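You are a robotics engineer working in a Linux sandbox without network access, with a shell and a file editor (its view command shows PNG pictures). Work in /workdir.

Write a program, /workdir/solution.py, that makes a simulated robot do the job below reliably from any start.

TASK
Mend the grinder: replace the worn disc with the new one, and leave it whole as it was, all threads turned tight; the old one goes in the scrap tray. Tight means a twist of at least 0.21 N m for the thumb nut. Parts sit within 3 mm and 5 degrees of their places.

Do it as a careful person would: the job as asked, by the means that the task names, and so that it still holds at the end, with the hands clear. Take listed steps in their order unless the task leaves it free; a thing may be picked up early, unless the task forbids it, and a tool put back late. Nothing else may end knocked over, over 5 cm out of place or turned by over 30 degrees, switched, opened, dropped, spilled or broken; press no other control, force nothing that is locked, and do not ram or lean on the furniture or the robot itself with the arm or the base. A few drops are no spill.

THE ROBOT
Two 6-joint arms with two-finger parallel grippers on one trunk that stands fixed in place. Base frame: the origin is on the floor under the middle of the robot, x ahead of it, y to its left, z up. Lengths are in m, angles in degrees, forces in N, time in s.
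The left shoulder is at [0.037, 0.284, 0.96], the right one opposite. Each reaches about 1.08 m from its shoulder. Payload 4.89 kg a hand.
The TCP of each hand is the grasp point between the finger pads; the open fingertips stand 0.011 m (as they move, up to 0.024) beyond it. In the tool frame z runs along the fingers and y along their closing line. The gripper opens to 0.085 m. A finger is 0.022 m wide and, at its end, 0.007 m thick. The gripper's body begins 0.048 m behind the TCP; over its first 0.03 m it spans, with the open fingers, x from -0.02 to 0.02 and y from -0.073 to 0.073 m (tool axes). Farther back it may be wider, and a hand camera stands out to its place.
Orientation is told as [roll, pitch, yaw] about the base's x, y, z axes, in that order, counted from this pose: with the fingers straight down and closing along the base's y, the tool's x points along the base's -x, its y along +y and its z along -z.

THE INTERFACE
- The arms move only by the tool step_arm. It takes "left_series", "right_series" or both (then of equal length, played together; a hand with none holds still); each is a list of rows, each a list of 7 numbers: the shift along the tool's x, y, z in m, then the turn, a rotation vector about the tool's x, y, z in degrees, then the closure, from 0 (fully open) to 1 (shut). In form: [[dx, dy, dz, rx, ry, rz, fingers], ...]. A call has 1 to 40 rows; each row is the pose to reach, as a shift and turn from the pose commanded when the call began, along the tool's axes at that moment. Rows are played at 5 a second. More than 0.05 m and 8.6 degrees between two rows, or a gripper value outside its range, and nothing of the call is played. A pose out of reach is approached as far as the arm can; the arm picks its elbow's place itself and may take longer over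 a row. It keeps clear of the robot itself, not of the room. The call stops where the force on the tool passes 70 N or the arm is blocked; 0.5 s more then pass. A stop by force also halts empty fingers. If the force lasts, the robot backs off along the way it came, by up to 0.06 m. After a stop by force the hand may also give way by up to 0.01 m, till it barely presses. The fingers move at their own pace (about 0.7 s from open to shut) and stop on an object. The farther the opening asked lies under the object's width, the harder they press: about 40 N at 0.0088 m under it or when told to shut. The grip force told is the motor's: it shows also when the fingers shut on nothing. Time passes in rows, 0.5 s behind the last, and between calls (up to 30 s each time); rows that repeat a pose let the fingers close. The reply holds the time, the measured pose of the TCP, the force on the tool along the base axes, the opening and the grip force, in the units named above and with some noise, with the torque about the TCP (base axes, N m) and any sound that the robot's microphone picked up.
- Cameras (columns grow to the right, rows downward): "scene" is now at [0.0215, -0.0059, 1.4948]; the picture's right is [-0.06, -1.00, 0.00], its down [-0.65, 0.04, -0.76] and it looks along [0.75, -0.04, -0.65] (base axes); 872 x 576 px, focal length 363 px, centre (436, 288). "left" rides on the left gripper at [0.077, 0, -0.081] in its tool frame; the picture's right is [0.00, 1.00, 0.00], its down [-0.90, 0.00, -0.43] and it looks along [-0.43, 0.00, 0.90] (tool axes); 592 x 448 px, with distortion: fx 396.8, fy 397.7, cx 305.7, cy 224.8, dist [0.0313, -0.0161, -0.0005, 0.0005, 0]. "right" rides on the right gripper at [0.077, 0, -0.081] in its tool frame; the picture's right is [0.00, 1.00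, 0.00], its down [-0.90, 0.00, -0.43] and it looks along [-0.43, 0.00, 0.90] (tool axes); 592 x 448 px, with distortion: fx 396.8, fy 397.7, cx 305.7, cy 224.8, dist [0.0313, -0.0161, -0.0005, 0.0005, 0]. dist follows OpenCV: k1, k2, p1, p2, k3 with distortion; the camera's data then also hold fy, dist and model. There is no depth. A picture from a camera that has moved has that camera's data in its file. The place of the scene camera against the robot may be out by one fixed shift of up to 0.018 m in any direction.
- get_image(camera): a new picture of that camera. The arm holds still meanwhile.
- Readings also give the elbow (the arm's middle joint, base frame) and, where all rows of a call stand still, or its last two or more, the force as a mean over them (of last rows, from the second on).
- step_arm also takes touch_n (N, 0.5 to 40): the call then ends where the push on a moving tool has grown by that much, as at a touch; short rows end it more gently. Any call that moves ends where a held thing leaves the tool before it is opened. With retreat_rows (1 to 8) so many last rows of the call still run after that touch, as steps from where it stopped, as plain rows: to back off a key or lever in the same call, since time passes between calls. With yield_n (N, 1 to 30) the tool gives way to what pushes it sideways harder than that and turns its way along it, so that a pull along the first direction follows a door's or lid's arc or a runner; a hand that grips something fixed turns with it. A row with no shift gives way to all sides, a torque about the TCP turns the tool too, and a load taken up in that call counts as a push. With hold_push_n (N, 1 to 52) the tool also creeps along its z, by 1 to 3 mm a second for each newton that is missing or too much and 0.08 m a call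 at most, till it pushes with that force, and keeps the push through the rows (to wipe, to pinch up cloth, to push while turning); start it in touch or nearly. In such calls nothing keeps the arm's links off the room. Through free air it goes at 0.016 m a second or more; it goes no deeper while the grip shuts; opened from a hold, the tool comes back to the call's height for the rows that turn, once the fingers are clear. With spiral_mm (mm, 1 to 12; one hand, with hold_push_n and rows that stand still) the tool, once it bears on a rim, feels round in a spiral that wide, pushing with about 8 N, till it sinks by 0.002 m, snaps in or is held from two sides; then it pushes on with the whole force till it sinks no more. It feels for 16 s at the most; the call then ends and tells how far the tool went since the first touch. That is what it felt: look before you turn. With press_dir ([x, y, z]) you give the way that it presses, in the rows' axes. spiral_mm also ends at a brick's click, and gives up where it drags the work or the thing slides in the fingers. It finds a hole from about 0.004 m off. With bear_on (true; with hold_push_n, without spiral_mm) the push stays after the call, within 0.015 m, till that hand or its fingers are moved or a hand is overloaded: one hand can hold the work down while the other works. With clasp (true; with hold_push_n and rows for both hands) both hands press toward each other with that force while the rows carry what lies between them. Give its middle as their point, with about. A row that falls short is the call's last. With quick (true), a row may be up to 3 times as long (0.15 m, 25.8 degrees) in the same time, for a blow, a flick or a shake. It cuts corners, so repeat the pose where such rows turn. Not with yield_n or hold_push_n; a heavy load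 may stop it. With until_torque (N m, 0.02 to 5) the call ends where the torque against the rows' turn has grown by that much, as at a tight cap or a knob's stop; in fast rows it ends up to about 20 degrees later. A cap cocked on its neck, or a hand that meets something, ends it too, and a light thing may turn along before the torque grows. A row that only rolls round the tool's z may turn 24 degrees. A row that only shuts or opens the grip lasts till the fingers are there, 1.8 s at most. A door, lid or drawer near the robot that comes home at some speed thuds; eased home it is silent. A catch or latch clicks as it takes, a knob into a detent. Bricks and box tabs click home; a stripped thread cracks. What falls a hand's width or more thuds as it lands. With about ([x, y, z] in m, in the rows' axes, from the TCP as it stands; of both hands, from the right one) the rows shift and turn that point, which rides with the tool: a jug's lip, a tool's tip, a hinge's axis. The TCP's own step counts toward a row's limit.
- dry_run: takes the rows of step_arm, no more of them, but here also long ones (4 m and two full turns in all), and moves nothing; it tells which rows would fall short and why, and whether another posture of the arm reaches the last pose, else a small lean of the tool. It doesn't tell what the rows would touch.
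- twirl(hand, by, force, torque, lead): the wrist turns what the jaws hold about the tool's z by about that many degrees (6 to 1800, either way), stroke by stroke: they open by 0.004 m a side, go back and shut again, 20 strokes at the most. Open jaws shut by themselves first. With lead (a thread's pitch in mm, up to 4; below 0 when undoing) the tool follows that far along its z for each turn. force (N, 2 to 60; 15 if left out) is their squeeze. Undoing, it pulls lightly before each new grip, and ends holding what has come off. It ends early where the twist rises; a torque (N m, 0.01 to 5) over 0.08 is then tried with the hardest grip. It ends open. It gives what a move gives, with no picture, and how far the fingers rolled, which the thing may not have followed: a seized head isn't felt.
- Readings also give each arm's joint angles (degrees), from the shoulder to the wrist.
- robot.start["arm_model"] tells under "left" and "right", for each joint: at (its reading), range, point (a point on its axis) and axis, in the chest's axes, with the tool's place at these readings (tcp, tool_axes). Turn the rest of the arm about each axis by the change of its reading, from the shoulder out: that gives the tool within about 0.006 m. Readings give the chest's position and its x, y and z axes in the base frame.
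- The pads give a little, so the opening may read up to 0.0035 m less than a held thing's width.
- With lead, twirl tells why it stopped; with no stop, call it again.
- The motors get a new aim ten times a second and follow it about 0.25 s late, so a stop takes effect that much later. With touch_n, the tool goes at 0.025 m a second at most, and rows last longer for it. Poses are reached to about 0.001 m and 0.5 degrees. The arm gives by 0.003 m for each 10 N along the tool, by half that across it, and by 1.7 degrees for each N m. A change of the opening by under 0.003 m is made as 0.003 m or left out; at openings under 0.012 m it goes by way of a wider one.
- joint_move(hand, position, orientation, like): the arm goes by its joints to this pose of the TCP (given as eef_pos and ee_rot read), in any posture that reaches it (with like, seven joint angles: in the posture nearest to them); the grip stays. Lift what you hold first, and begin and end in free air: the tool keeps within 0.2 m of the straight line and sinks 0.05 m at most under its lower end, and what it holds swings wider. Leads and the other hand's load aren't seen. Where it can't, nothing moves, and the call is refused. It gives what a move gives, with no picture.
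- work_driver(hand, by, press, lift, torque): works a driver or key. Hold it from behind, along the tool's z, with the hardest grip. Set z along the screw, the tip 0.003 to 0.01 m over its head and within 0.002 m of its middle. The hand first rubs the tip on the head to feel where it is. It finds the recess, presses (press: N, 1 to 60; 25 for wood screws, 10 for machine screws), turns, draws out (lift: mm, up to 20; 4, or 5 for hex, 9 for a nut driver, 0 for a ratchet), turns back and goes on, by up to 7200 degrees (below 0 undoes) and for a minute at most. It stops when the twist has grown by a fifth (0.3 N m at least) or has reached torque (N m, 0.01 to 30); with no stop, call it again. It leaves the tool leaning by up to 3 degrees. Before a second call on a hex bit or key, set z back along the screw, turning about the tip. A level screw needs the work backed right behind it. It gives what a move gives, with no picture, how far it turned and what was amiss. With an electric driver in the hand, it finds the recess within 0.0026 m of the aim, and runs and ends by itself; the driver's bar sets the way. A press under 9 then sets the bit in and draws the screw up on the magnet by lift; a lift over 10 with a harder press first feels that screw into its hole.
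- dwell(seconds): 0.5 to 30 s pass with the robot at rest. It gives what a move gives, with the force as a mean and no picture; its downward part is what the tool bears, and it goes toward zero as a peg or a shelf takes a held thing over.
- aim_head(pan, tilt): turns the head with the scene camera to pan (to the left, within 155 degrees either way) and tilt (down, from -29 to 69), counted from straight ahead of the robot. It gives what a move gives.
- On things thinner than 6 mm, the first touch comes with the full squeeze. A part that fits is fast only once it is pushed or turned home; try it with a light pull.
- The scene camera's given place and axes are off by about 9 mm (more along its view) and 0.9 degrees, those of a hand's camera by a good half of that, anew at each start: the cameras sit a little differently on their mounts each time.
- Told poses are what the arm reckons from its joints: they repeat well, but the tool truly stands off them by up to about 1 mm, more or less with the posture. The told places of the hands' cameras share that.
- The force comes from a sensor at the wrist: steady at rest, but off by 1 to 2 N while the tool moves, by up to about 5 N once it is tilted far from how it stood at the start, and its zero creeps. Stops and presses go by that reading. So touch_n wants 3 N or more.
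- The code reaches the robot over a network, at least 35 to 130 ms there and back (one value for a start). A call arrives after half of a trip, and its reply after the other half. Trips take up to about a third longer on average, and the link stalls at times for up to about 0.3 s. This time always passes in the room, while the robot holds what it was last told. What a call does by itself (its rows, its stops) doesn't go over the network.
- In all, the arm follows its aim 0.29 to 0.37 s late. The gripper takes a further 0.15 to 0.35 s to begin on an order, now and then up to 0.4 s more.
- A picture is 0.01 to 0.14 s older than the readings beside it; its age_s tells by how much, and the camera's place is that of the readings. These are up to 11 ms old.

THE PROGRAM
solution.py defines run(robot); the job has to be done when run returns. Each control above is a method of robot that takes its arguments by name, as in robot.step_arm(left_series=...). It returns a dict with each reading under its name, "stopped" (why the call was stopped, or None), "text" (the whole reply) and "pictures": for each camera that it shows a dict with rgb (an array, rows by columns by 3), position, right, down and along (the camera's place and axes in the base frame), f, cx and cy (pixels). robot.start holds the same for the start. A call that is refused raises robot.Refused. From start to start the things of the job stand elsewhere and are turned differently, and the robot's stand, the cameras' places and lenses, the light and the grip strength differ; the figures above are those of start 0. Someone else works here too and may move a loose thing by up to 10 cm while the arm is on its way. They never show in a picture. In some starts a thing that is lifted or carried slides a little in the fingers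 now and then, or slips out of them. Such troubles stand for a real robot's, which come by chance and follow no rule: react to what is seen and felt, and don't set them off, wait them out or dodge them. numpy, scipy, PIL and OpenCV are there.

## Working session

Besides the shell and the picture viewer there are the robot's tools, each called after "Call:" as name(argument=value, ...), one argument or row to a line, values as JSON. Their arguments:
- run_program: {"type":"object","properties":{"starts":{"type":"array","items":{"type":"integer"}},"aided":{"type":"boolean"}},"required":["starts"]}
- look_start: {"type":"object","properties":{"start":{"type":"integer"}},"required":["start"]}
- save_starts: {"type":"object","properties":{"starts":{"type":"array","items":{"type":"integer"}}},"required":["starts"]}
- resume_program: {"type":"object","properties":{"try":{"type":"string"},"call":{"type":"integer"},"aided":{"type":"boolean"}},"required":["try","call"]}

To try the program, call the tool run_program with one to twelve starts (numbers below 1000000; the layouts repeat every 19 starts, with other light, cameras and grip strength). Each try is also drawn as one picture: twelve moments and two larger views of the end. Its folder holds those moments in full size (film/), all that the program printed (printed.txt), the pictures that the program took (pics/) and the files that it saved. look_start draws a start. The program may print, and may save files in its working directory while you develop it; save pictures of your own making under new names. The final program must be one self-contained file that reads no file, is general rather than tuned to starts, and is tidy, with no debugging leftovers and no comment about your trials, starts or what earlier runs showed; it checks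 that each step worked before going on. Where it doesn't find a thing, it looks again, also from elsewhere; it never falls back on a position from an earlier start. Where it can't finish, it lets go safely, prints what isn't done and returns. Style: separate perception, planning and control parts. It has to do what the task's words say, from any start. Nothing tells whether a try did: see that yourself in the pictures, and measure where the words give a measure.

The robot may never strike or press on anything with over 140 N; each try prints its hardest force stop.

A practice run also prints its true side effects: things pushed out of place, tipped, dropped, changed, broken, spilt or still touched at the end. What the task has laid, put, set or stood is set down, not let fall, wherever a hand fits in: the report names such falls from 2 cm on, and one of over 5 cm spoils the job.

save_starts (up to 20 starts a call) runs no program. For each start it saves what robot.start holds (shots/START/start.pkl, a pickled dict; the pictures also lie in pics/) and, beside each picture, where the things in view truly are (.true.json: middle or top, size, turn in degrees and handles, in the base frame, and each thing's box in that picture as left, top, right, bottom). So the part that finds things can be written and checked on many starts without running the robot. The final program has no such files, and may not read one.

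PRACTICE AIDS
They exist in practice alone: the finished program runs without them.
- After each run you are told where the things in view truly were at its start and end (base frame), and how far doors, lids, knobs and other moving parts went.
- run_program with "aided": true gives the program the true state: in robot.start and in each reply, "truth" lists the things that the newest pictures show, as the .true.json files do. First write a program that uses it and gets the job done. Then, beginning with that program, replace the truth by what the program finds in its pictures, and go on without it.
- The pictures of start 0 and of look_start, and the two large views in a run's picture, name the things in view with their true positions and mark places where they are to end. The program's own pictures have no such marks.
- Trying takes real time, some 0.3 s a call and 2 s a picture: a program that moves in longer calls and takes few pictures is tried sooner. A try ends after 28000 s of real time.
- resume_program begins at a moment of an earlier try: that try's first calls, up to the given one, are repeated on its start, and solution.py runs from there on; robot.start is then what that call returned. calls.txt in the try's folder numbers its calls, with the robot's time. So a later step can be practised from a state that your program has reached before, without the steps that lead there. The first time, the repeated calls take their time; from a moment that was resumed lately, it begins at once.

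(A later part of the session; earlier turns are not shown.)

```bash
cd /workdir && cat dev/src/25_* dev/src/30_* dev/src/40_*
```

```text
# ---------------------------------------------------------------------------
# Perception: the models of the things. Each has its origin in the middle of its foot;
# the grinder's is on the spindle's flange, with x toward the feeder's post.
# ---------------------------------------------------------------------------

BLUE, GREEN, RED = -92, 144, 35
POST = 0.098
SOCKET = 0.052
TRAY_FLOOR = 0.004


def round_block(radius, top):
    return 0.0, 0.0, 0.0, 0.0, radius, top


def disc_shape(green):
    return Shape([rim(0.05, 0.007), rim(0.019, 0.024), rim(0.0189, 0.007, NEAR), rim(0.0063, 0.023)],
                 solids=[(0, 0, 0.049, 0, 0.0065), (0, 0, 0.0185, 0, 0.0235)],
                 blocks=[round_block(0.05, 0.007), round_block(0.02, 0.024)],
                 paint=Paint(GREEN, rim(0.04, 0.007).points[::8], wanted=green))


WORN_DISC, NEW_DISC = disc_shape(green=False), disc_shape(green=True)
WASHER = Shape([rim(0.01655, 0.009), rim(0.0173, 0.0083, NEAR), rim(0.0173, 0.0007, NEAR),
                rim(0.00745, 0.009), rim(0.00645, 0.0079, FAR)],
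               solids=[(0, 0, 0.016, 0, 0.008)], blocks=[round_block(0.0175, 0.009)])
NUT = Shape([rim(0.01395, 0.018), rim(0.0147, 0.0007, NEAR)],
            solids=[(0, 0, 0.0135, 0, 0.0175)], blocks=[round_block(0.015, 0.018)])
GUARD = Shape([rim(0.044, 0.04), rim(0.047, 0.04), rim(0.0804, 0.0086)],
              solids=[(0, 0, 0.046, 0.02, 0.0395)],
              blocks=[round_block(0.0805, 0.01), round_block(0.066, 0.024), round_block(0.047, 0.04)],
              paint=Paint(BLUE, rim(0.066, 0.016).points[::8]))
BOTTLE = Shape([rim(0.0159, 0.061), rim(0.0158, 0.052, NEAR), rim(0.0229, 0.0018, NEAR)],
               paint=Paint(BLUE, rim(0.009, 0.061).points[::4]))
BRACKET = Shape([square(0.02, 0.028, x=SOCKET)], period=360)
FEEDER = Shape([BOTTLE, BRACKET],
               solids=[(0, 0, 0.022, 0, 0.046), (0, 0, 0.015, 0, 0.0605), (SOCKET, 0, 0.0095, 0, 0.0275)],
               blocks=[round_block(0.024, 0.061), (0.04, 0, 0.022, 0.01, 0, 0.028), (0, -0.028, 0, 0, 0.007, 0.02)],
               period=360, pieces=(BOTTLE, BRACKET))
TRAY = Shape([square(0.15, 0.028), square(0.1447, 0.028), square(0.15, 0.0, NEAR)],
             blocks=[(0, 0, 0.075, 0.075, 0, TRAY_FLOOR),
                     *((x, 0, 0.002, 0.075, 0, 0.028) for x in (-0.073, 0.073)),
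                     *((0, y, 0.075, 0.002, 0, 0.028) for y in (-0.073, 0.073))],
             paint=Paint(RED, rim(0.064, 0.016).points[::8]), period=90)

BOWL_EDGES = [rim(0.08, 0.006), rim(0.076, 0.0048, NEAR), rim(0.0762, -0.01, FAR)]
GRINDER_BLOCKS = [(0.008, 0, 0.107, 0.085, 0, -0.012), round_block(0.08, 0.006), round_block(0.006, 0.045),
                  (POST, 0, 0.008, 0.008, 0, 0.084)]
BARE_GRINDER = Shape(BOWL_EDGES, solids=[(0, 0, 0.006, 0, 0.03)], blocks=GRINDER_BLOCKS)
OPEN_GRINDER = Shape([*BOWL_EDGES, rim(0.01395, 0.051)], solids=[(0, 0, 0.0135, 0, 0.0505)])


# ---------------------------------------------------------------------------
# Perception: measurements for the job
# ---------------------------------------------------------------------------

def calibrate(mount, views, guard, nut, feeder):
    """From views of the whole grinder, find both how the camera is mounted and where the parts are."""
    slopes, sights = [], []
    for view in views:
        seen = Body(guard.shape, guard.pose)
        if detect(view, seen, 0.03, rises=np.linspace(-0.02, 0.02, 11), rise_spread=0.005):
            slopes.append(np.hstack([np.eye(3), -view.camera.R]))
            sights.append(seen.pose.p)
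    if len(sights) < 3:
        return False
    slopes.append(np.hstack([np.zeros((3, 3)), 0.1 * np.eye(3)]))
    sights.append(np.zeros(3))
    place, offset = np.split(np.linalg.lstsq(np.vstack(slopes), np.concatenate(sights), rcond=None)[0], 2)
    guard.pose, mount.error = Pose(place), mount.error * Pose(offset)
    fit(views, [guard], [Unknown(mount, MOUNT_SPREADS, "error"), Unknown(guard, [0.005] * 3 + [0] * 3)],
        reaches=(6, 4, 3, 2))
    mount.known = True
    bottle = Body(BOTTLE, guard.pose.raised(feeder.seat.p[2]))
    if not any(detect(view, bottle, 0.06, rise_spread=0.002) for view in views):
        return False
    nut.pose = guard.pose * nut.seat
    feeder.pose = upright(bottle.pose.p, heading(bottle.pose.p - guard.pose.p))
    fit(views, [guard, nut, feeder],
        [Unknown(mount, MOUNT_SPREADS, "error"), Unknown(guard, [0.003] * 3 + [0] * 3),
         Unknown(nut, [0.002] * 3 + [0] * 3), Unknown(feeder, [0.003] * 3 + [1, 3, 3])])
    return min(guard.support, nut.support, feeder.support) > LEAST_SUPPORT


def recalibrate(mount, views, target):
    """Refine the camera's mount, and the level place of a target whose height is known."""
    fit(views, [target], [Unknown(mount, np.divide(MOUNT_SPREADS, 3), "error"),
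                          Unknown(target, [0.002, 0.002, 0, 0, 0, 0])], reaches=(7, 5, 4, 3, 2, 1.5, 1.5))
    return target.support > LEAST_SUPPORT


def grinder_pose(guard, nut, feeder):
    """The grinder's frame, from the parts that sit on it."""
    socket = feeder.pose.apply([SOCKET, 0, 0.014])
    return upright([*nut.pose.p[:2], guard.pose.p[2]], heading(socket - nut.pose.p))


def is_there(view, body, others):
    """Whether a body shows where it was measured."""
    return detect(view, Body(body.shape, body.pose, body.name), 0.003, others, rise_spread=0.002)


def measure_held(view, part):
    """Fit a part that is in the fingers, where it can slide and swivel between the pads."""
    start, pads = part.pose, view.tool * Pose([0, 0, 0.016])
    slides = sorted(product((0, -0.003, 0.003), (0, 0.003, 0.006, 0.01, -0.003), (0, -7, 7, -15, 15, -26, 26)),
                    key=lambda slide: norm(np.divide(slide, (0.003, 0.003, 7))))
    starts = [pads * Pose([x, 0, z], turn([0, angle, 0])) * pads.inverse() * start for x, z, angle in slides]
    best_fit([view], part, starts, [0.002, 0.0004, 0.002, 0.5, 3, 0.5 * bool(part.shape.period)],
             reaches=(6, 4, 3, 2, 1.5))
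    if part.support < LEAST_SUPPORT:
        part.pose = start


def measure_askew(views, body, others, spans):
    """Find a body that may lie high or tilted in views from several sides. True if it could be made out."""
    before, shape = body.pose, body.shape
    starts = sift(views, shape.pieces[0] if shape.pieces else shape, before, spans) if views else []
    if shape.pieces:
        ends = [Body(shape.pieces[1], start) for start, _ in zip(starts, views)]
        starts = [end.pose for end, view in zip(ends, views) if search(view, end, 0.002)]
    body.support = 0.0
    if starts:
        best_fit(views, body, starts, [0.005] * 3 + [5, 5, 5 * bool(shape.period)], others, (5, 3, 2, 1.5))
    if body.support < LEAST_SUPPORT:
        body.pose = before
    return body.support >= LEAST_SUPPORT


class BareTable:
    """Where the table top shows bare in a picture, round about a frame that lies on it."""

    CELL, HALF = 0.005, np.array([0.35, 0.8])

    def __init__(self, view, frame):
        self.frame = frame
        x, y = np.meshgrid(*(np.arange(-half, half, self.CELL) for half in self.HALF), indexing="ij")
        pixels = view.project(frame.apply(np.stack([x, y, 0 * x], axis=-1)))
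        lab = cv2.GaussianBlur(view.sample(view.lab, pixels), (0, 0), 0.8)
        beside = (np.abs(x) < 0.1) & (np.abs(y) < 0.5) & view.inside(pixels)
        off = lab - np.median(lab[beside], axis=0)
        slope = np.sqrt(sum(np.square(np.gradient(lab, axis=axis)).sum(axis=2) for axis in (0, 1)))
        plain = (slope < 1.6) & (np.abs(off[..., 0]) < 18) & (np.linalg.norm(off[..., 1:], axis=2) < 7)
        _, patches = cv2.connectedComponents((plain & view.inside(pixels)).astype(np.uint8), connectivity=4)
        counts = np.bincount(patches[beside], minlength=patches.max() + 1)
        bare = (patches > 0) & (counts[patches] > 0.1 * beside.sum())
        self.distances = cv2.distanceTransform(np.pad(bare, 1).astype(np.uint8), cv2.DIST_L2, 5)[1:-1, 1:-1]

    def room(self, places):
        """The distance from each place to the nearest thing or edge."""
        cells = np.round((self.frame.inverse().apply(places)[:, :2] + self.HALF) / self.CELL).astype(int)
        cells = np.clip(cells, 0, np.array(self.distances.shape) - 1)
        return self.distances[cells[:, 0], cells[:, 1]] * self.CELL


# ---------------------------------------------------------------------------
# Planning: the parts, and what is known of the bench
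# ---------------------------------------------------------------------------

TABLE_GUESS = 0.74
FLANGE_HEIGHT = 0.062
PITCH, THREAD = 0.00125, 0.0084


class Grip(namedtuple("Grip", "width opening low high x y", defaults=(0.0, 0.0))):
    """How a part is held: by upright faces `width` apart, from the height `low` to `high`,
    at (x, y) in its frame."""

    @property
    def depth(self):
        return self.high - self.low

    def pose(self, lean, flank=1):
        """The tool's pose in the part's frame."""
        axes, slant = attitude(0, lean), np.radians(lean)
        tips = [self.x + np.tan(slant) * self.depth / 2, self.y * flank,
                self.low + FINGER_HALF_WIDTH * np.sin(slant)]
        return Pose(tips - axes[:, 2] * finger_tip(self.width), axes)


class Part(Body):
    """A part that the robot handles. `seat` is its place in the grinder's frame;
    let go there, it hangs from its grip by `sag` degrees."""

    def __init__(self, name, shape, grip, seat, sag=0.0):
        super().__init__(shape, None, name)
        self.grip, self.seat = grip, Pose(seat)
        self.sag = Pose([grip.x - 0.01, 0, 0], turn([0, -sag, 0])) * Pose([0.01 - grip.x, 0, 0])
        self.height = max(block[5] for block in shape.blocks)
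        self.radius = max(np.hypot(abs(x) + length, abs(y) + width) + radius
                          for x, y, length, width, radius, _ in shape.blocks)
        grid = np.array(list(product(np.arange(-0.09, 0.091, 0.006), repeat=2)))
        covered = np.min([block_distances(block, grid) for block in shape.blocks], axis=0) < 0.001
        self.underside = np.pad(grid[covered], ((0, 0), (0, 1)))


def block_distances(block, points):
    """Level distances from points (in the block's frame) to a block."""
    x, y, length, width, radius, _ = block
    beyond = np.maximum(np.abs(points[..., :2] - [x, y]) - [length, width], 0)
    return np.linalg.norm(beyond, axis=-1) - radius


class Bench:
    """Where everything was last seen."""

    def __init__(self):
        hub = Grip(0.0392, 0.058, 0.01, 0.024)
        self.worn = Part("worn disc", WORN_DISC, hub, (0, 0, 0))
        self.new = Part("new disc", NEW_DISC, hub, (0, 0, 0))
        self.washer = Part("clamp washer", WASHER, Grip(0.0352, 0.052, 0.0025, 0.009), (0, 0, 0.024))
        self.nut = Part("thumb nut", NUT, Grip(0.0297, 0.046, 0.003, 0.018), (0, 0, 0.033))
        self.guard = Part("splash guard", GUARD, Grip(0.0047, 0.02, 0.028, 0.04, y=0.0455), (0, 0, 0))
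        self.feeder = Part("drip feeder", FEEDER, Grip(0.02, 0.04, 0.007, 0.028, x=SOCKET),
                           (POST - SOCKET, 0, 0.058), sag=2.0)
        self.tray = Body(TRAY, None, "scrap tray")
        self.grinder = Body(BARE_GRINDER, None)
        self.bare_table = None

    @property
    def table(self):
        return self.grinder.pose.p[2] - FLANGE_HEIGHT if self.grinder.pose else TABLE_GUESS

    def things(self, but=None):
        every = (self.grinder, self.tray, self.worn, self.new, self.washer, self.nut, self.guard, self.feeder)
        return [thing for thing in every if thing is not but and thing.pose is not None]

    def blocks(self, points, but=None):
        """For each block on the bench, its level distances from the points and its top."""
        for thing in self.things(but):
            local = upright(thing.pose.p, thing.pose.yaw).inverse().apply(points)
            for block in thing.shape.blocks:
                yield block_distances(block, local), thing.pose.p[2] + block[5]

    def heights(self, points, but=None, margin=0.005):
        """The height of what stands at or right beside each point."""
        heights = np.full(len(points), self.table)
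        for distances, top in self.blocks(points, but):
            heights[(distances < margin) & (heights < top)] = top
        return heights

    def room(self, places, but=None):
        """The level distance from each place to the nearest thing."""
        return np.min([distances for distances, _ in self.blocks(places, but)], axis=0)

    def vacant(self, places, but=None):
        return self.room(places, but) > 0

    def lies_free(self, part):
        """Whether a part lies flat on the table and touches nothing else."""
        return (abs(part.pose.p[2] - self.table) < 0.003 and part.pose.tilt < 5
                and self.room(part.pose.apply(part.underside), but=part).min() > 0.005)

    def neighbours(self, thing):
        """The things on the table that lie near this one."""
        return [other for other in self.things(but=thing)
                if other.pose.p[2] < self.table + 0.01 and norm(other.pose.p - thing.pose.p) < 0.16]

    def over_seat(self, part, within=0.005):
        return norm((part.pose.p - self.grinder.pose.apply(part.seat.p))[:2]) < within

    def in_tray(self, part):
        x, y, z = self.tray.pose.inverse().apply(part.pose.p)
        return max(abs(x), abs(y)) < 0.075 - part.radius and abs(z - TRAY_FLOOR) < 0.004


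# ---------------------------------------------------------------------------
# Planning: reach, viewpoints, grips, ways and places
# ---------------------------------------------------------------------------

LEANS = (0, 5, 10, 15, 20)
Plan = namedtuple("Plan", "cost side held goal")


def reach_left(side, tool):
    """How far the arm is from being stretched out with its tool at this pose (m)."""
    wrist = tool.p - 0.242 * tool.R[:, 2] - SHOULDER[side]
    outward = 1 if side == "left" else -1
    swing = heading(wrist) + outward * np.degrees(np.arcsin(min(1, 0.133 / norm(wrist[:2]))))
    forward, across = turn([0, 0, swing])[:, 0], turn([0, 0, swing])[:, 1]
    link = np.cross(tool.R[:, 2], across)
    end = wrist - 0.1 * link / norm(link)
    return 0.817 - float(np.hypot(end @ forward, end[2]))


def reaches(side, tool):
    return reach_left(side, tool) > 0.008


def viewpoint(side, point, distance, yaw=0.0, lean=0.0):
    """A tool pose whose camera looks at `point` from this far, leaning more if the reach needs it."""
    for more in range(0, 31, 5):
        axes = attitude(yaw, lean + more)
        pose = Pose(point - axes @ (HAND_CAMERA.p + HAND_CAMERA.R[:, 2] * distance), axes)
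        if reaches(side, pose):
            return pose
    return None


def hand_underside(gap):
    """Points on the hand that meet things first, in the tool's frame."""
    inner, tip = gap / 2, finger_tip(gap)
    levels = [((-0.011, 0, 0.011), (inner, inner + 0.007), tip),
              ((-0.008, 0, 0.008), (inner + 0.015,), tip - 0.012),
              ((-0.02, -0.01, 0, 0.01, 0.02), np.arange(inner, inner + 0.04, 0.008), tip - 0.045),
              (np.arange(-0.03, 0.11, 0.01), np.arange(0.005, 0.05, 0.01), -0.052)]
    return np.array([(x, y * sign, z) for xs, ys, z in levels for x, y, sign in product(xs, ys, (1, -1))])


def headroom(bench, tool, points, but=None, margin=0.005):
    """How far the points (tool's frame) stand above what is under them, or within `margin` of that."""
    points = tool.apply(points)
    return float((points[:, 2] - bench.heights(points, but, margin)).min())


def fits(bench, side, part, tool):
    """Whether the open hand has reach and room at this pose round the part."""
    return (reaches(side, tool) and reaches(side, tool.raised(0.07))
            and headroom(bench, tool, hand_underside(part.grip.opening), part) > 0)


def plan_grip(bench, side, part, goal, leans=LEANS, goal_yaw=None):
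    """The best grip with which this hand can take the part to the goal, or None.
    A round part may be gripped from any side and set down turned, or at the tool's `goal_yaw`."""
    outward = 1 if side == "left" else -1
    turns = [0] if part.shape.period else range(-90, 91, 15)
    plans = []
    for lean, flank in product(leans, (outward, -outward) if part.grip.y else (outward,)):
        if plans and min(plan.cost for plan in plans) <= lean:
            break
        grip, ends = part.grip.pose(lean, flank), []
        for place in (part.pose, goal):
            spins = [spin if part.shape.period else spin - place.yaw for spin in turns]
            ends.append([(spin, wrap(place.yaw + spin)) for spin in spins
                         if fits(bench, side, part, place * spun(spin) * grip)])
        for (spin, first), (end_spin, last) in product(*ends):
            twist = abs(wrap(end_spin - spin)) if goal_yaw is None else 2 * abs(last - goal_yaw)
            cost = lean + 0.1 * (abs(first) + abs(last)) + 0.3 * twist + 3 * (flank != outward)
            plans.append(Plan(cost, side, (spun(spin) * grip).inverse(), goal * spun(end_spin - spin)))
    return min(plans, key=lambda plan: plan.cost, default=None)


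def parking_place(bench, side, part):
    """A bare place on the table beside the grinder, as near as can be, or None."""
    grid = np.array(list(product(np.arange(-0.12, 0.101 - part.radius, 0.01), np.arange(-0.6, 0.601, 0.01),
                                 [-FLANGE_HEIGHT])))
    places = bench.grinder.pose.apply(grid)
    room = np.minimum(bench.bare_table.room(places), bench.room(places, but=part))
    spare = room - max(part.radius, 0.035)
    across = grid[:, 1] * (1 if side == "left" else -1) < 0
    costs = np.linalg.norm(grid[:, :2], axis=1) + 0.15 * across - 3 * np.minimum(spare, 0.055) + (spare < 0.03)
    for index in np.argsort(costs):
        if spare[index] > 0.012:
            place = upright(places[index], bench.grinder.pose.yaw)
            if reach_left(side, (place * part.grip.pose(0)).raised(0.15)) > 0.04:
                return place
    return None


def hunting_places(bench, last):
    """Places on the table to look at for a lost thing, the nearest to where it was first."""
    hops = sorted(product((0, -0.15, 0.15), (0, -0.2, 0.2, -0.4, 0.4, -0.6, 0.6)), key=norm)
    places = np.array([[*(last[:2] + hop), bench.table] for hop in hops])
    x, y, _ = bench.grinder.pose.inverse().apply(places).T
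    return places[(np.abs(x) < 0.22) & (np.abs(y) < 0.7)]


def route(bench, start, end, points, clearance, floor, but=None):
    """Tool poses from above `start` to above `end` that keep the points (tool's frame) `clearance` above
    all things and `floor` above the table."""
    shift, twist = end.p - start.p, turn_vector(end.R @ start.R.T)
    count = int(max(np.ceil(norm(shift[:2]) / 0.02), np.ceil(norm(twist) / 8), 1))
    poses = [Pose(start.p + shift * k / count, turn(twist * k / count) @ start.R) for k in range(count + 1)]
    needs = np.array([pose.p[2] + max(clearance - headroom(bench, pose, points, but, 0.015),
                                      bench.table + floor - pose.apply(points)[:, 2].min()) for pose in poses])
    needs = np.max([needs, np.r_[needs[1:], needs[-1]], np.r_[needs[0], needs[:-1]]], axis=0)
    needs[0], needs[-1] = max(needs[0], start.p[2]), max(needs[-1], end.p[2])
    steps = np.arange(count + 1)
    heights = (needs - 0.025 * np.abs(steps[:, None] - steps)).max(axis=1)
    return [pose.at_height(z) for pose, z in zip(poses, heights)]
```

```bash
cd /workdir && cat dev/src/50_* && sed -n 1,300p dev/src/60_*
```

```text
# ---------------------------------------------------------------------------
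# Control: one arm
# ---------------------------------------------------------------------------

class Mishap(Exception):
    """A step went wrong, and may be tried again."""


class Stuck(Exception):
    """The job can't go on."""


class Arm:
    """Moves one hand through absolute poses and keeps its readings. The robot takes steps from
    the pose last commanded, so that pose (`aim`) is kept track of, with a `doubt` for each axis."""

    def __init__(self, robot, side):
        self.robot, self.side = robot, side
        self.mount = Mount()
        self.home = Pose([0.42, 0.55 if side == "left" else -0.55, 1.05], attitude())
        model = robot.start["arm_model"][side]
        self.wrist_sense = np.sign(np.dot(model["axis"][-1], model["tool_axes"][2]))
        self.read(robot.start)
        self.aim, self.doubt = self.pose, np.full(6, 0.5)
        self.closure = 1.0 if self.squeeze > 5 else float(np.clip(1 - self.gap / MAX_GAP, 0, 1))

    def read(self, reply):
        axes = Rotation.from_euler("xyz", reply[self.side + "_ee_rot"], degrees=True).as_matrix()
        self.pose = Pose(reply[self.side + "_eef_pos"], axes @ FINGERS_DOWN)
        self.twist = reply[self.side + "_ft_torque"][2]
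        self.gap = reply[self.side + "_finger_gap"]
        self.squeeze = reply[self.side + "_finger_force"]
        self.wrist = reply[self.side + "_joint angles"][-1] * self.wrist_sense

    def play(self, steps, **options):
        """One call; `steps` are shifts and turns from the present aim.
        True if it ran to its end and the reach wasn't short by much."""
        rows = [[*map(float, step), self.closure] for step in steps]
        reply = self.robot.step_arm(**{self.side + "_series": rows}, **options)
        self.read(reply)
        goal, stopped = self.aim.nudged(steps[-1]), reply["stopped"] or ""
        if not (stopped or "out of reach" in reply["text"] or "hold_push_n" in options):
            self.aim = goal
        elif "on the row's line" in stopped:
            self.aim = self.reached(steps)
            self.doubt += [0.1, 0.1, 2.0, 0.1, 0.1, 0.1]
        else:
            self.aim, self.doubt = self.pose, np.full(6, 2.0)
        return not stopped and norm(goal.p - self.aim.p) < 0.015

    def reached(self, steps):
        """The pose on the path of `steps` that is nearest to where the tool stands."""
        path = np.vstack([np.zeros(6), steps])
        where = np.linspace(0, len(steps), 20 * len(steps) + 1)
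        fine = np.column_stack([np.interp(where, np.arange(len(path)), axis) for axis in path.T])
        here = self.aim.inverse() * self.pose
        angles = (Rotation.from_rotvec(fine[:, 3:], degrees=True).inv() * Rotation.from_matrix(here.R)).magnitude()
        return self.aim.nudged(fine[(((fine[:, :3] - here.p) ** 2).sum(axis=1) + (0.1 * angles) ** 2).argmin()])

    def move(self, *goals, pace=0.035, rest=0, **options):
        """Go straight through the goals, `pace` m a row. True if the last one was reached."""
        path, last = [], self.aim
        for goal in goals:
            shift, twist = goal.p - last.p, turn_vector(goal.R @ last.R.T)
            count = int(max(1, np.ceil(norm(shift) / pace), np.ceil(norm(twist) / 8.2)))
            path += [Pose(last.p + shift * k / count, turn(twist * k / count) @ last.R)
                     for k in range(1, count + 1)]
            last = goal
        path += [last] * rest
        for first in range(0, len(path), 40):
            back = self.aim.inverse()
            local = [back * pose for pose in path[first:first + 40]]
            if not self.play([np.r_[pose.p, turn_vector(pose.R)] for pose in local], **options):
                return False
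        return True

    def travel(self, *goals, rest=2):
        """A move through free air, which also trues up the reckoning of the commanded pose."""
        far = norm(goals[-1].p - self.aim.p) > 0.03
        if not self.move(*goals, rest=rest):
            raise Mishap(f"the {self.side} arm was stopped on its way")
        if far and rest:
            gain = self.doubt / (self.doubt + 1)
            off = np.r_[self.pose.p - self.aim.p, turn_vector(self.pose.R @ self.aim.R.T)] * gain
            self.aim = Pose(self.aim.p + off[:3], turn(off[3:]) @ self.aim.R)
            self.doubt *= 1 - gain

    def touches(self, goal, force=4.0, pace=0.005, rest=0):
        """Go toward the goal with care. True if something was met on the way."""
        return not self.move(goal, pace=pace, rest=rest, touch_n=force)

    def feel_for_hole(self):
        """Press down lightly and circle till what is held sinks."""
        self.play([np.zeros(6)] * 5, hold_push_n=6, spiral_mm=4, press_dir=(self.aim.R.T @ -UP).tolist())

    def roll(self, angle, pitch=0.0, pace=24, **options):
        """Turn about the tool's own axis (above 0: screwing in), following a thread of this pitch."""
        count = int(np.ceil(abs(angle) / pace)) or 1
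        whole = np.array([0, 0, pitch * angle / 360, 0, 0, angle])
        return self.play([whole * k / count for k in range(1, count + 1)], **options)

    def open(self, gap=MAX_GAP):
        closure = float(np.clip(1 - gap / MAX_GAP, 0, 1))
        if closure != self.closure:
            self.closure = closure
            self.play([np.zeros(6)])

    def shut(self):
        self.closure = 1.0
        self.play([np.zeros(6)] * 2)

    def look(self):
        picture = self.robot.get_image(camera=self.side)["pictures"][self.side]
        return View(picture, self.mount, self.pose, self.gap)


# ---------------------------------------------------------------------------
# Control: getting about and looking
# ---------------------------------------------------------------------------

class Scout:
    """Moves the empty hands and the head to find and measure things."""

    WHOLE_VIEWS = ((0, 0, 0.27), (-45, 10, 0.26), (-70, 30, 0.24), (0, 38, 0.24), (70, 30, 0.24),
                   (45, 10, 0.26), (0, 15, 0.22))
    CLOSE_VIEWS = ((0, 0.0), (-70, 0.0), (-135, 0.0), (-60, 0.06), (0, 0.07), (65, 0.0), (120, 0.0), (60, 0.04))

    def __init__(self, robot, bench):
        self.robot, self.bench = robot, bench
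        self.arms = {side: Arm(robot, side) for side in ("left", "right")}
        self.head_mount = Mount()
        self.grinder_poses = {}

    def nearer_arm(self, point):
        return min(self.arms.values(), key=lambda arm: norm(point - SHOULDER[arm.side]))

    def go(self, arm, pose):
        """Take an empty hand to a pose, over all things and with the other hand out of the way."""
        for other in self.arms.values():
            if other is not arm and pose is not arm.home:
                self.go_home(other)
        way = route(self.bench, arm.aim, pose, hand_underside(arm.gap), 0.02, 0.07)
        arm.travel(*way, rest=3)
        if way[-1].p[2] > pose.p[2] + 0.0005 and arm.touches(pose, rest=3):
            raise Mishap(f"the {arm.side} hand met something on its way down")

    def go_home(self, arm):
        if norm(arm.aim.p - arm.home.p) > 0.01:
            self.go(arm, arm.home)

    def look_round(self, pan=0, tilt=45):
        self.robot.aim_head(pan=pan, tilt=tilt)
        return View(self.robot.get_image(camera="scene")["pictures"]["scene"], self.head_mount)

    def look_over(self):
        """With the hands out of the way, note where the table is bare."""
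        bench = self.bench
        for arm in self.arms.values():
            self.go_home(arm)
        scene = self.look_round()
        if bench.grinder.pose:
            bench.bare_table = BareTable(scene, bench.grinder.pose.at_height(bench.table))
        return scene

    def take_stock(self):
        """Look over the table, find what was lost, and see whether that has pushed other things."""
        bench = self.bench
        self.look_over()
        for thing in bench.things():
            if thing.lost:
                self.hunt(thing)
                for other in bench.neighbours(thing):
                    self.sees(self.nearer_arm(other.pose.p), other)

    def look_at(self, arm, point, distance, swing=0.0):
        """A view of a point from about this far, or None if that is out of reach."""
        for yaw, farther in product((0.0, heading(point - SHOULDER[arm.side])), (0, 0.03, 0.06, 0.1)):
            pose = viewpoint(arm.side, point, distance + farther, yaw + swing)
            if pose and headroom(self.bench, pose, hand_underside(arm.gap), margin=0.015) > 0.015:
                self.go(arm, pose)
                return arm.look()
        return None

    def views_round(self, arm, point, distance):
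        """Views of a point from one side after the other."""
        inward = -55 if arm.side == "left" else 55
        for swing in (0, inward, -inward):
            if view := self.look_at(arm, point, distance, swing):
                yield view

    def close_views(self, arm, thing):
        size = np.abs(thing.shape.points).max(axis=0)
        return self.views_round(arm, thing.pose.apply(UP * size[2]), 0.14 + size[:2].max())

    def survey(self):
        """Find the grinder, calibrate the cameras on it, and find what lies beside it."""
        bench = self.bench
        for arm in self.arms.values():
            arm.open()
            arm.travel(arm.home)
        for pan, tilt in ((0, 45), (25, 40), (-25, 40), (0, 58)):
            scene = self.look_round(pan, tilt)
            bench.guard.pose = Pose([0.8, 0, TABLE_GUESS + FLANGE_HEIGHT])
            if detect(scene, bench.guard, 0.4, rise_spread=0.02):
                break
        else:
            raise Stuck("the grinder is nowhere to be seen")
        glimpse = bench.guard.pose.p
        for side in sorted(self.arms, key=lambda side: -norm(glimpse - SHOULDER[side])):
            self.study_whole(self.arms[side])
        for part in (bench.worn, bench.washer):
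            part.pose = bench.grinder.pose * part.seat
        self.head_mount.error *= Pose(scene.camera.R.T @ (bench.guard.pose.p - glimpse))
        scene = self.look_over()
        for thing in (bench.new, bench.tray):
            thing.pose = bench.grinder.pose.at_height(bench.table)
            if search(scene, thing, 0.6, allowed=partial(bench.vacant, but=thing)) < 2 * LEAST_SCORE:
                self.hunt(thing)

    def study_whole(self, arm):
        """Calibrate a hand's camera on the assembled grinder."""
        bench = self.bench
        for swing in (0, 15, -15):
            first = self.overlook(arm, swing, 0, 0.3)
            if first and detect(first, bench.guard, 0.1, rises=np.linspace(-0.04, 0.04, 11), rise_spread=0.01):
                views = [self.overlook(arm, yaw + swing, *rest) for yaw, *rest in self.WHOLE_VIEWS]
                if calibrate(arm.mount, list(filter(None, views)), bench.guard, bench.nut, bench.feeder):
                    break
        else:
            raise Stuck(f"the {arm.side} camera can't make out the grinder")
        bench.grinder.pose = self.grinder_poses[arm.side] = grinder_pose(bench.guard, bench.nut, bench.feeder)
        arm.travel(arm.home)

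    def overlook(self, arm, yaw, lean, distance):
        """A view of the assembled grinder with the fingers higher than the feeder, or None if out of reach."""
        guard = self.bench.guard.pose.p
        pose = viewpoint(arm.side, guard + [0.025, 0, 0.057], distance, yaw, lean)
        pose = pose and pose.at_height(max(pose.p[2], guard[2] + 0.165))
        if not (pose and reaches(arm.side, pose)):
            return None
        arm.travel(pose, rest=3)
        return arm.look()

    def feel_height(self, arm):
        """Touch the top of the nut, which fixes all heights on the grinder."""
        bench = self.bench
        top = bench.grinder.pose.p + UP * (bench.nut.seat.p[2] + bench.nut.height + finger_tip(0))
        self.go(arm, Pose(top + UP * 0.025, attitude()))
        arm.shut()
        touched = arm.touches(arm.aim.at_height(top[2] - 0.008), force=3.0, pace=0.003)
        rise = arm.pose.p[2] - top[2]
        arm.travel(arm.aim.raised(0.02))
        if not touched or abs(rise) > 0.006:
            raise Mishap("the nut wasn't felt where it was seen")
        bench.grinder.pose = bench.grinder.pose.raised(rise)

    def study_spindle(self, arm):
        """Look at the spindle from close by and all round, to fix its axis for this hand and camera."""
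        bench, views = self.bench, []
        target = Body(OPEN_GRINDER, bench.grinder.pose)
        arm.open(0.07)
        for yaw, rise in self.CLOSE_VIEWS:
            poses = (Pose(target.pose.p + UP * (0.09 + rise), attitude(yaw, lean)) for lean in LEANS)
            if pose := next((pose for pose in poses if reaches(arm.side, pose)), None):
                self.go(arm, pose)
                views.append(arm.look())
        if len(views) < 3:
            return
        if not recalibrate(arm.mount, views, target):
            raise Mishap("the spindle isn't plain to see")
        bench.grinder.pose = self.grinder_poses[arm.side] = target.pose

    def sees(self, arm, thing):
        """Look closely at where a thing should lie, if need be from two sides. True if it is there."""
        return any(detect(view, thing, 0.025, self.bench.things(but=thing))
                   for view in islice(self.close_views(arm, thing), 2))

    def examine(self, arm, thing):
        """Measure from three sides a thing that may sit high or askew. True if it is there."""
        views = list(self.close_views(arm, thing))
        return measure_askew(views, thing, self.bench.things(but=thing), (0.025, 0.025, 0.03))

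    def makes_out(self, arm, thing):
        """Measure a thing as it is thought to lie, and more thoroughly if that fits badly. True if it is there."""
        seen = self.sees(arm, thing)
        return (seen and thing.support > FAIR_SUPPORT) or self.examine(arm, thing) or seen

    def locate(self, arm, thing):
        """Measure a thing from close by, after a hunt for it if it isn't where it was."""
        for _ in range(4):
            before = thing.pose.p
            if not self.makes_out(arm, thing):
                self.hunt(thing)
            elif norm(thing.pose.p - before) < 0.015:
                return
        raise Mishap(f"the {thing.name} can't be made out from close by")

    def hunt(self, thing):
        """Look for a thing from high above, in wider and wider rings round where it was."""
        last, thing.lost = thing.pose, False
        for place in hunting_places(self.bench, last.p):
            for _ in self.sightings(thing, upright(place, last.yaw)):
                if self.makes_out(self.nearer_arm(thing.pose.p), thing):
                    return
        thing.pose = last
        raise Stuck(f"the {thing.name} is nowhere to be found")

    def sightings(self, thing, place):
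        """Put the thing, in turn, at each pose near a place where it seems to be: flat on the table, or askew."""
        arm, others, views = self.nearer_arm(place.p), self.bench.things(but=thing), []
        arm.open()
        for view in self.views_round(arm, place.p + UP * 0.02, 0.31):
            views.append(view)
            thing.pose = place
            if detect(view, thing, 0.16, others, allowed=partial(self.bench.vacant, but=thing)):
                yield
        thing.pose = place.raised(0.05)
        if measure_askew(views, thing, others, (0.13, 0.13, 0.06)) and thing.support > FAIR_SUPPORT:
            yield


# ---------------------------------------------------------------------------
# Control: a part in the hand
# ---------------------------------------------------------------------------

class Hold:
    """A part in a hand; `held` is its pose in the tool's frame."""

    HOME, NEARLY_HOME, DOWN = 0.0018, 0.003, 0.006

    def __init__(self, bench, arm, part, held):
        self.bench, self.arm, self.part, self.held = bench, arm, part, held
        self.origin = part.pose

    @property
    def firm(self):
        width = self.part.grip.width
        return self.arm.closure == 1 and max(width - 0.0045, 0.0015) < self.arm.gap < width + 0.0025

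    def check(self):
        """Make sure that the fingers still have the part, and note where that is."""
        self.part.pose = self.arm.pose * self.held
        if not self.firm:
            raise Mishap(f"the {self.part.name} isn't in the fingers")

    def measure(self):
        """See how the part sits in the fingers."""
        self.check()
        view = self.arm.look()
        self.part.pose = view.tool * self.held
        measure_held(view, self.part)
        self.held = view.tool.inverse() * self.part.pose

    def tool_at(self, place):
        return place * self.held.inverse()

    def height_over(self, place):
        """How much higher than the place the part is; if it seems high, a look tells whether it has slid."""
        self.check()
        if self.part.pose.p[2] - place.p[2] > self.HOME:
            self.measure()
        return self.part.pose.p[2] - place.p[2]

    def lift(self):
        """Draw the part up with care till it is clear of all that is under it."""
        part = self.part
        under = self.bench.heights(part.pose.apply(part.underside), but=part).max()
        snagged = self.arm.touches(self.arm.aim.raised(max(under - part.pose.p[2], 0) + 0.008), force=12.0)
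        self.check()
        if snagged:
            raise Mishap(f"the {part.name} is caught")

    def carry(self, place):
        """Take the part to above the place, high enough over all things to allow for a slide in the fingers."""
        arm, part = self.arm, self.part
        points = np.vstack([hand_underside(arm.gap), self.held.apply(part.underside)])
        try:
            arm.travel(*route(self.bench, arm.aim, self.tool_at(place), points, 0.035, 0.045, but=part))
            self.measure()
            arm.travel(self.tool_at(place.at_height(part.pose.p[2])), rest=3)
        finally:
            self.check()

    def lower(self, place):
        """Go down till the part bears. Returns how much higher than the place it then is."""
        self.arm.touches(self.tool_at(place).raised(-0.008), pace=0.003)
        return self.height_over(place)

    def lay(self, place):
        """Set the part on a level surface."""
        self.carry(place)
        if abs(self.lower(place)) > self.DOWN:
            raise Mishap(f"the place for the {self.part.name} isn't clear")

    def seat(self, place):
        """Put the part on to the spindle, the post or the bowl, feeling for the way where it sticks."""
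        for _ in range(3):
            self.carry(place)
            high, before = self.lower(place), np.inf
            while self.HOME < high < before - 0.001:
                self.arm.feel_for_hole()
                high, before = self.height_over(place), high
            if high <= self.NEARLY_HOME:
                return
            self.lift()
        raise Mishap(f"the {self.part.name} won't go home")

    def release(self):
        """Open the fingers and draw them up off the part."""
        self.arm.open(self.part.grip.opening)
        self.arm.travel(self.arm.aim.raised(self.part.grip.depth + 0.02), rest=0)

    def put_back(self):
        """Set the part down where it was taken from, or failing that, on what is under it."""
        try:
            if norm((self.part.pose.p - self.origin.p)[:2]) > 0.005:
```

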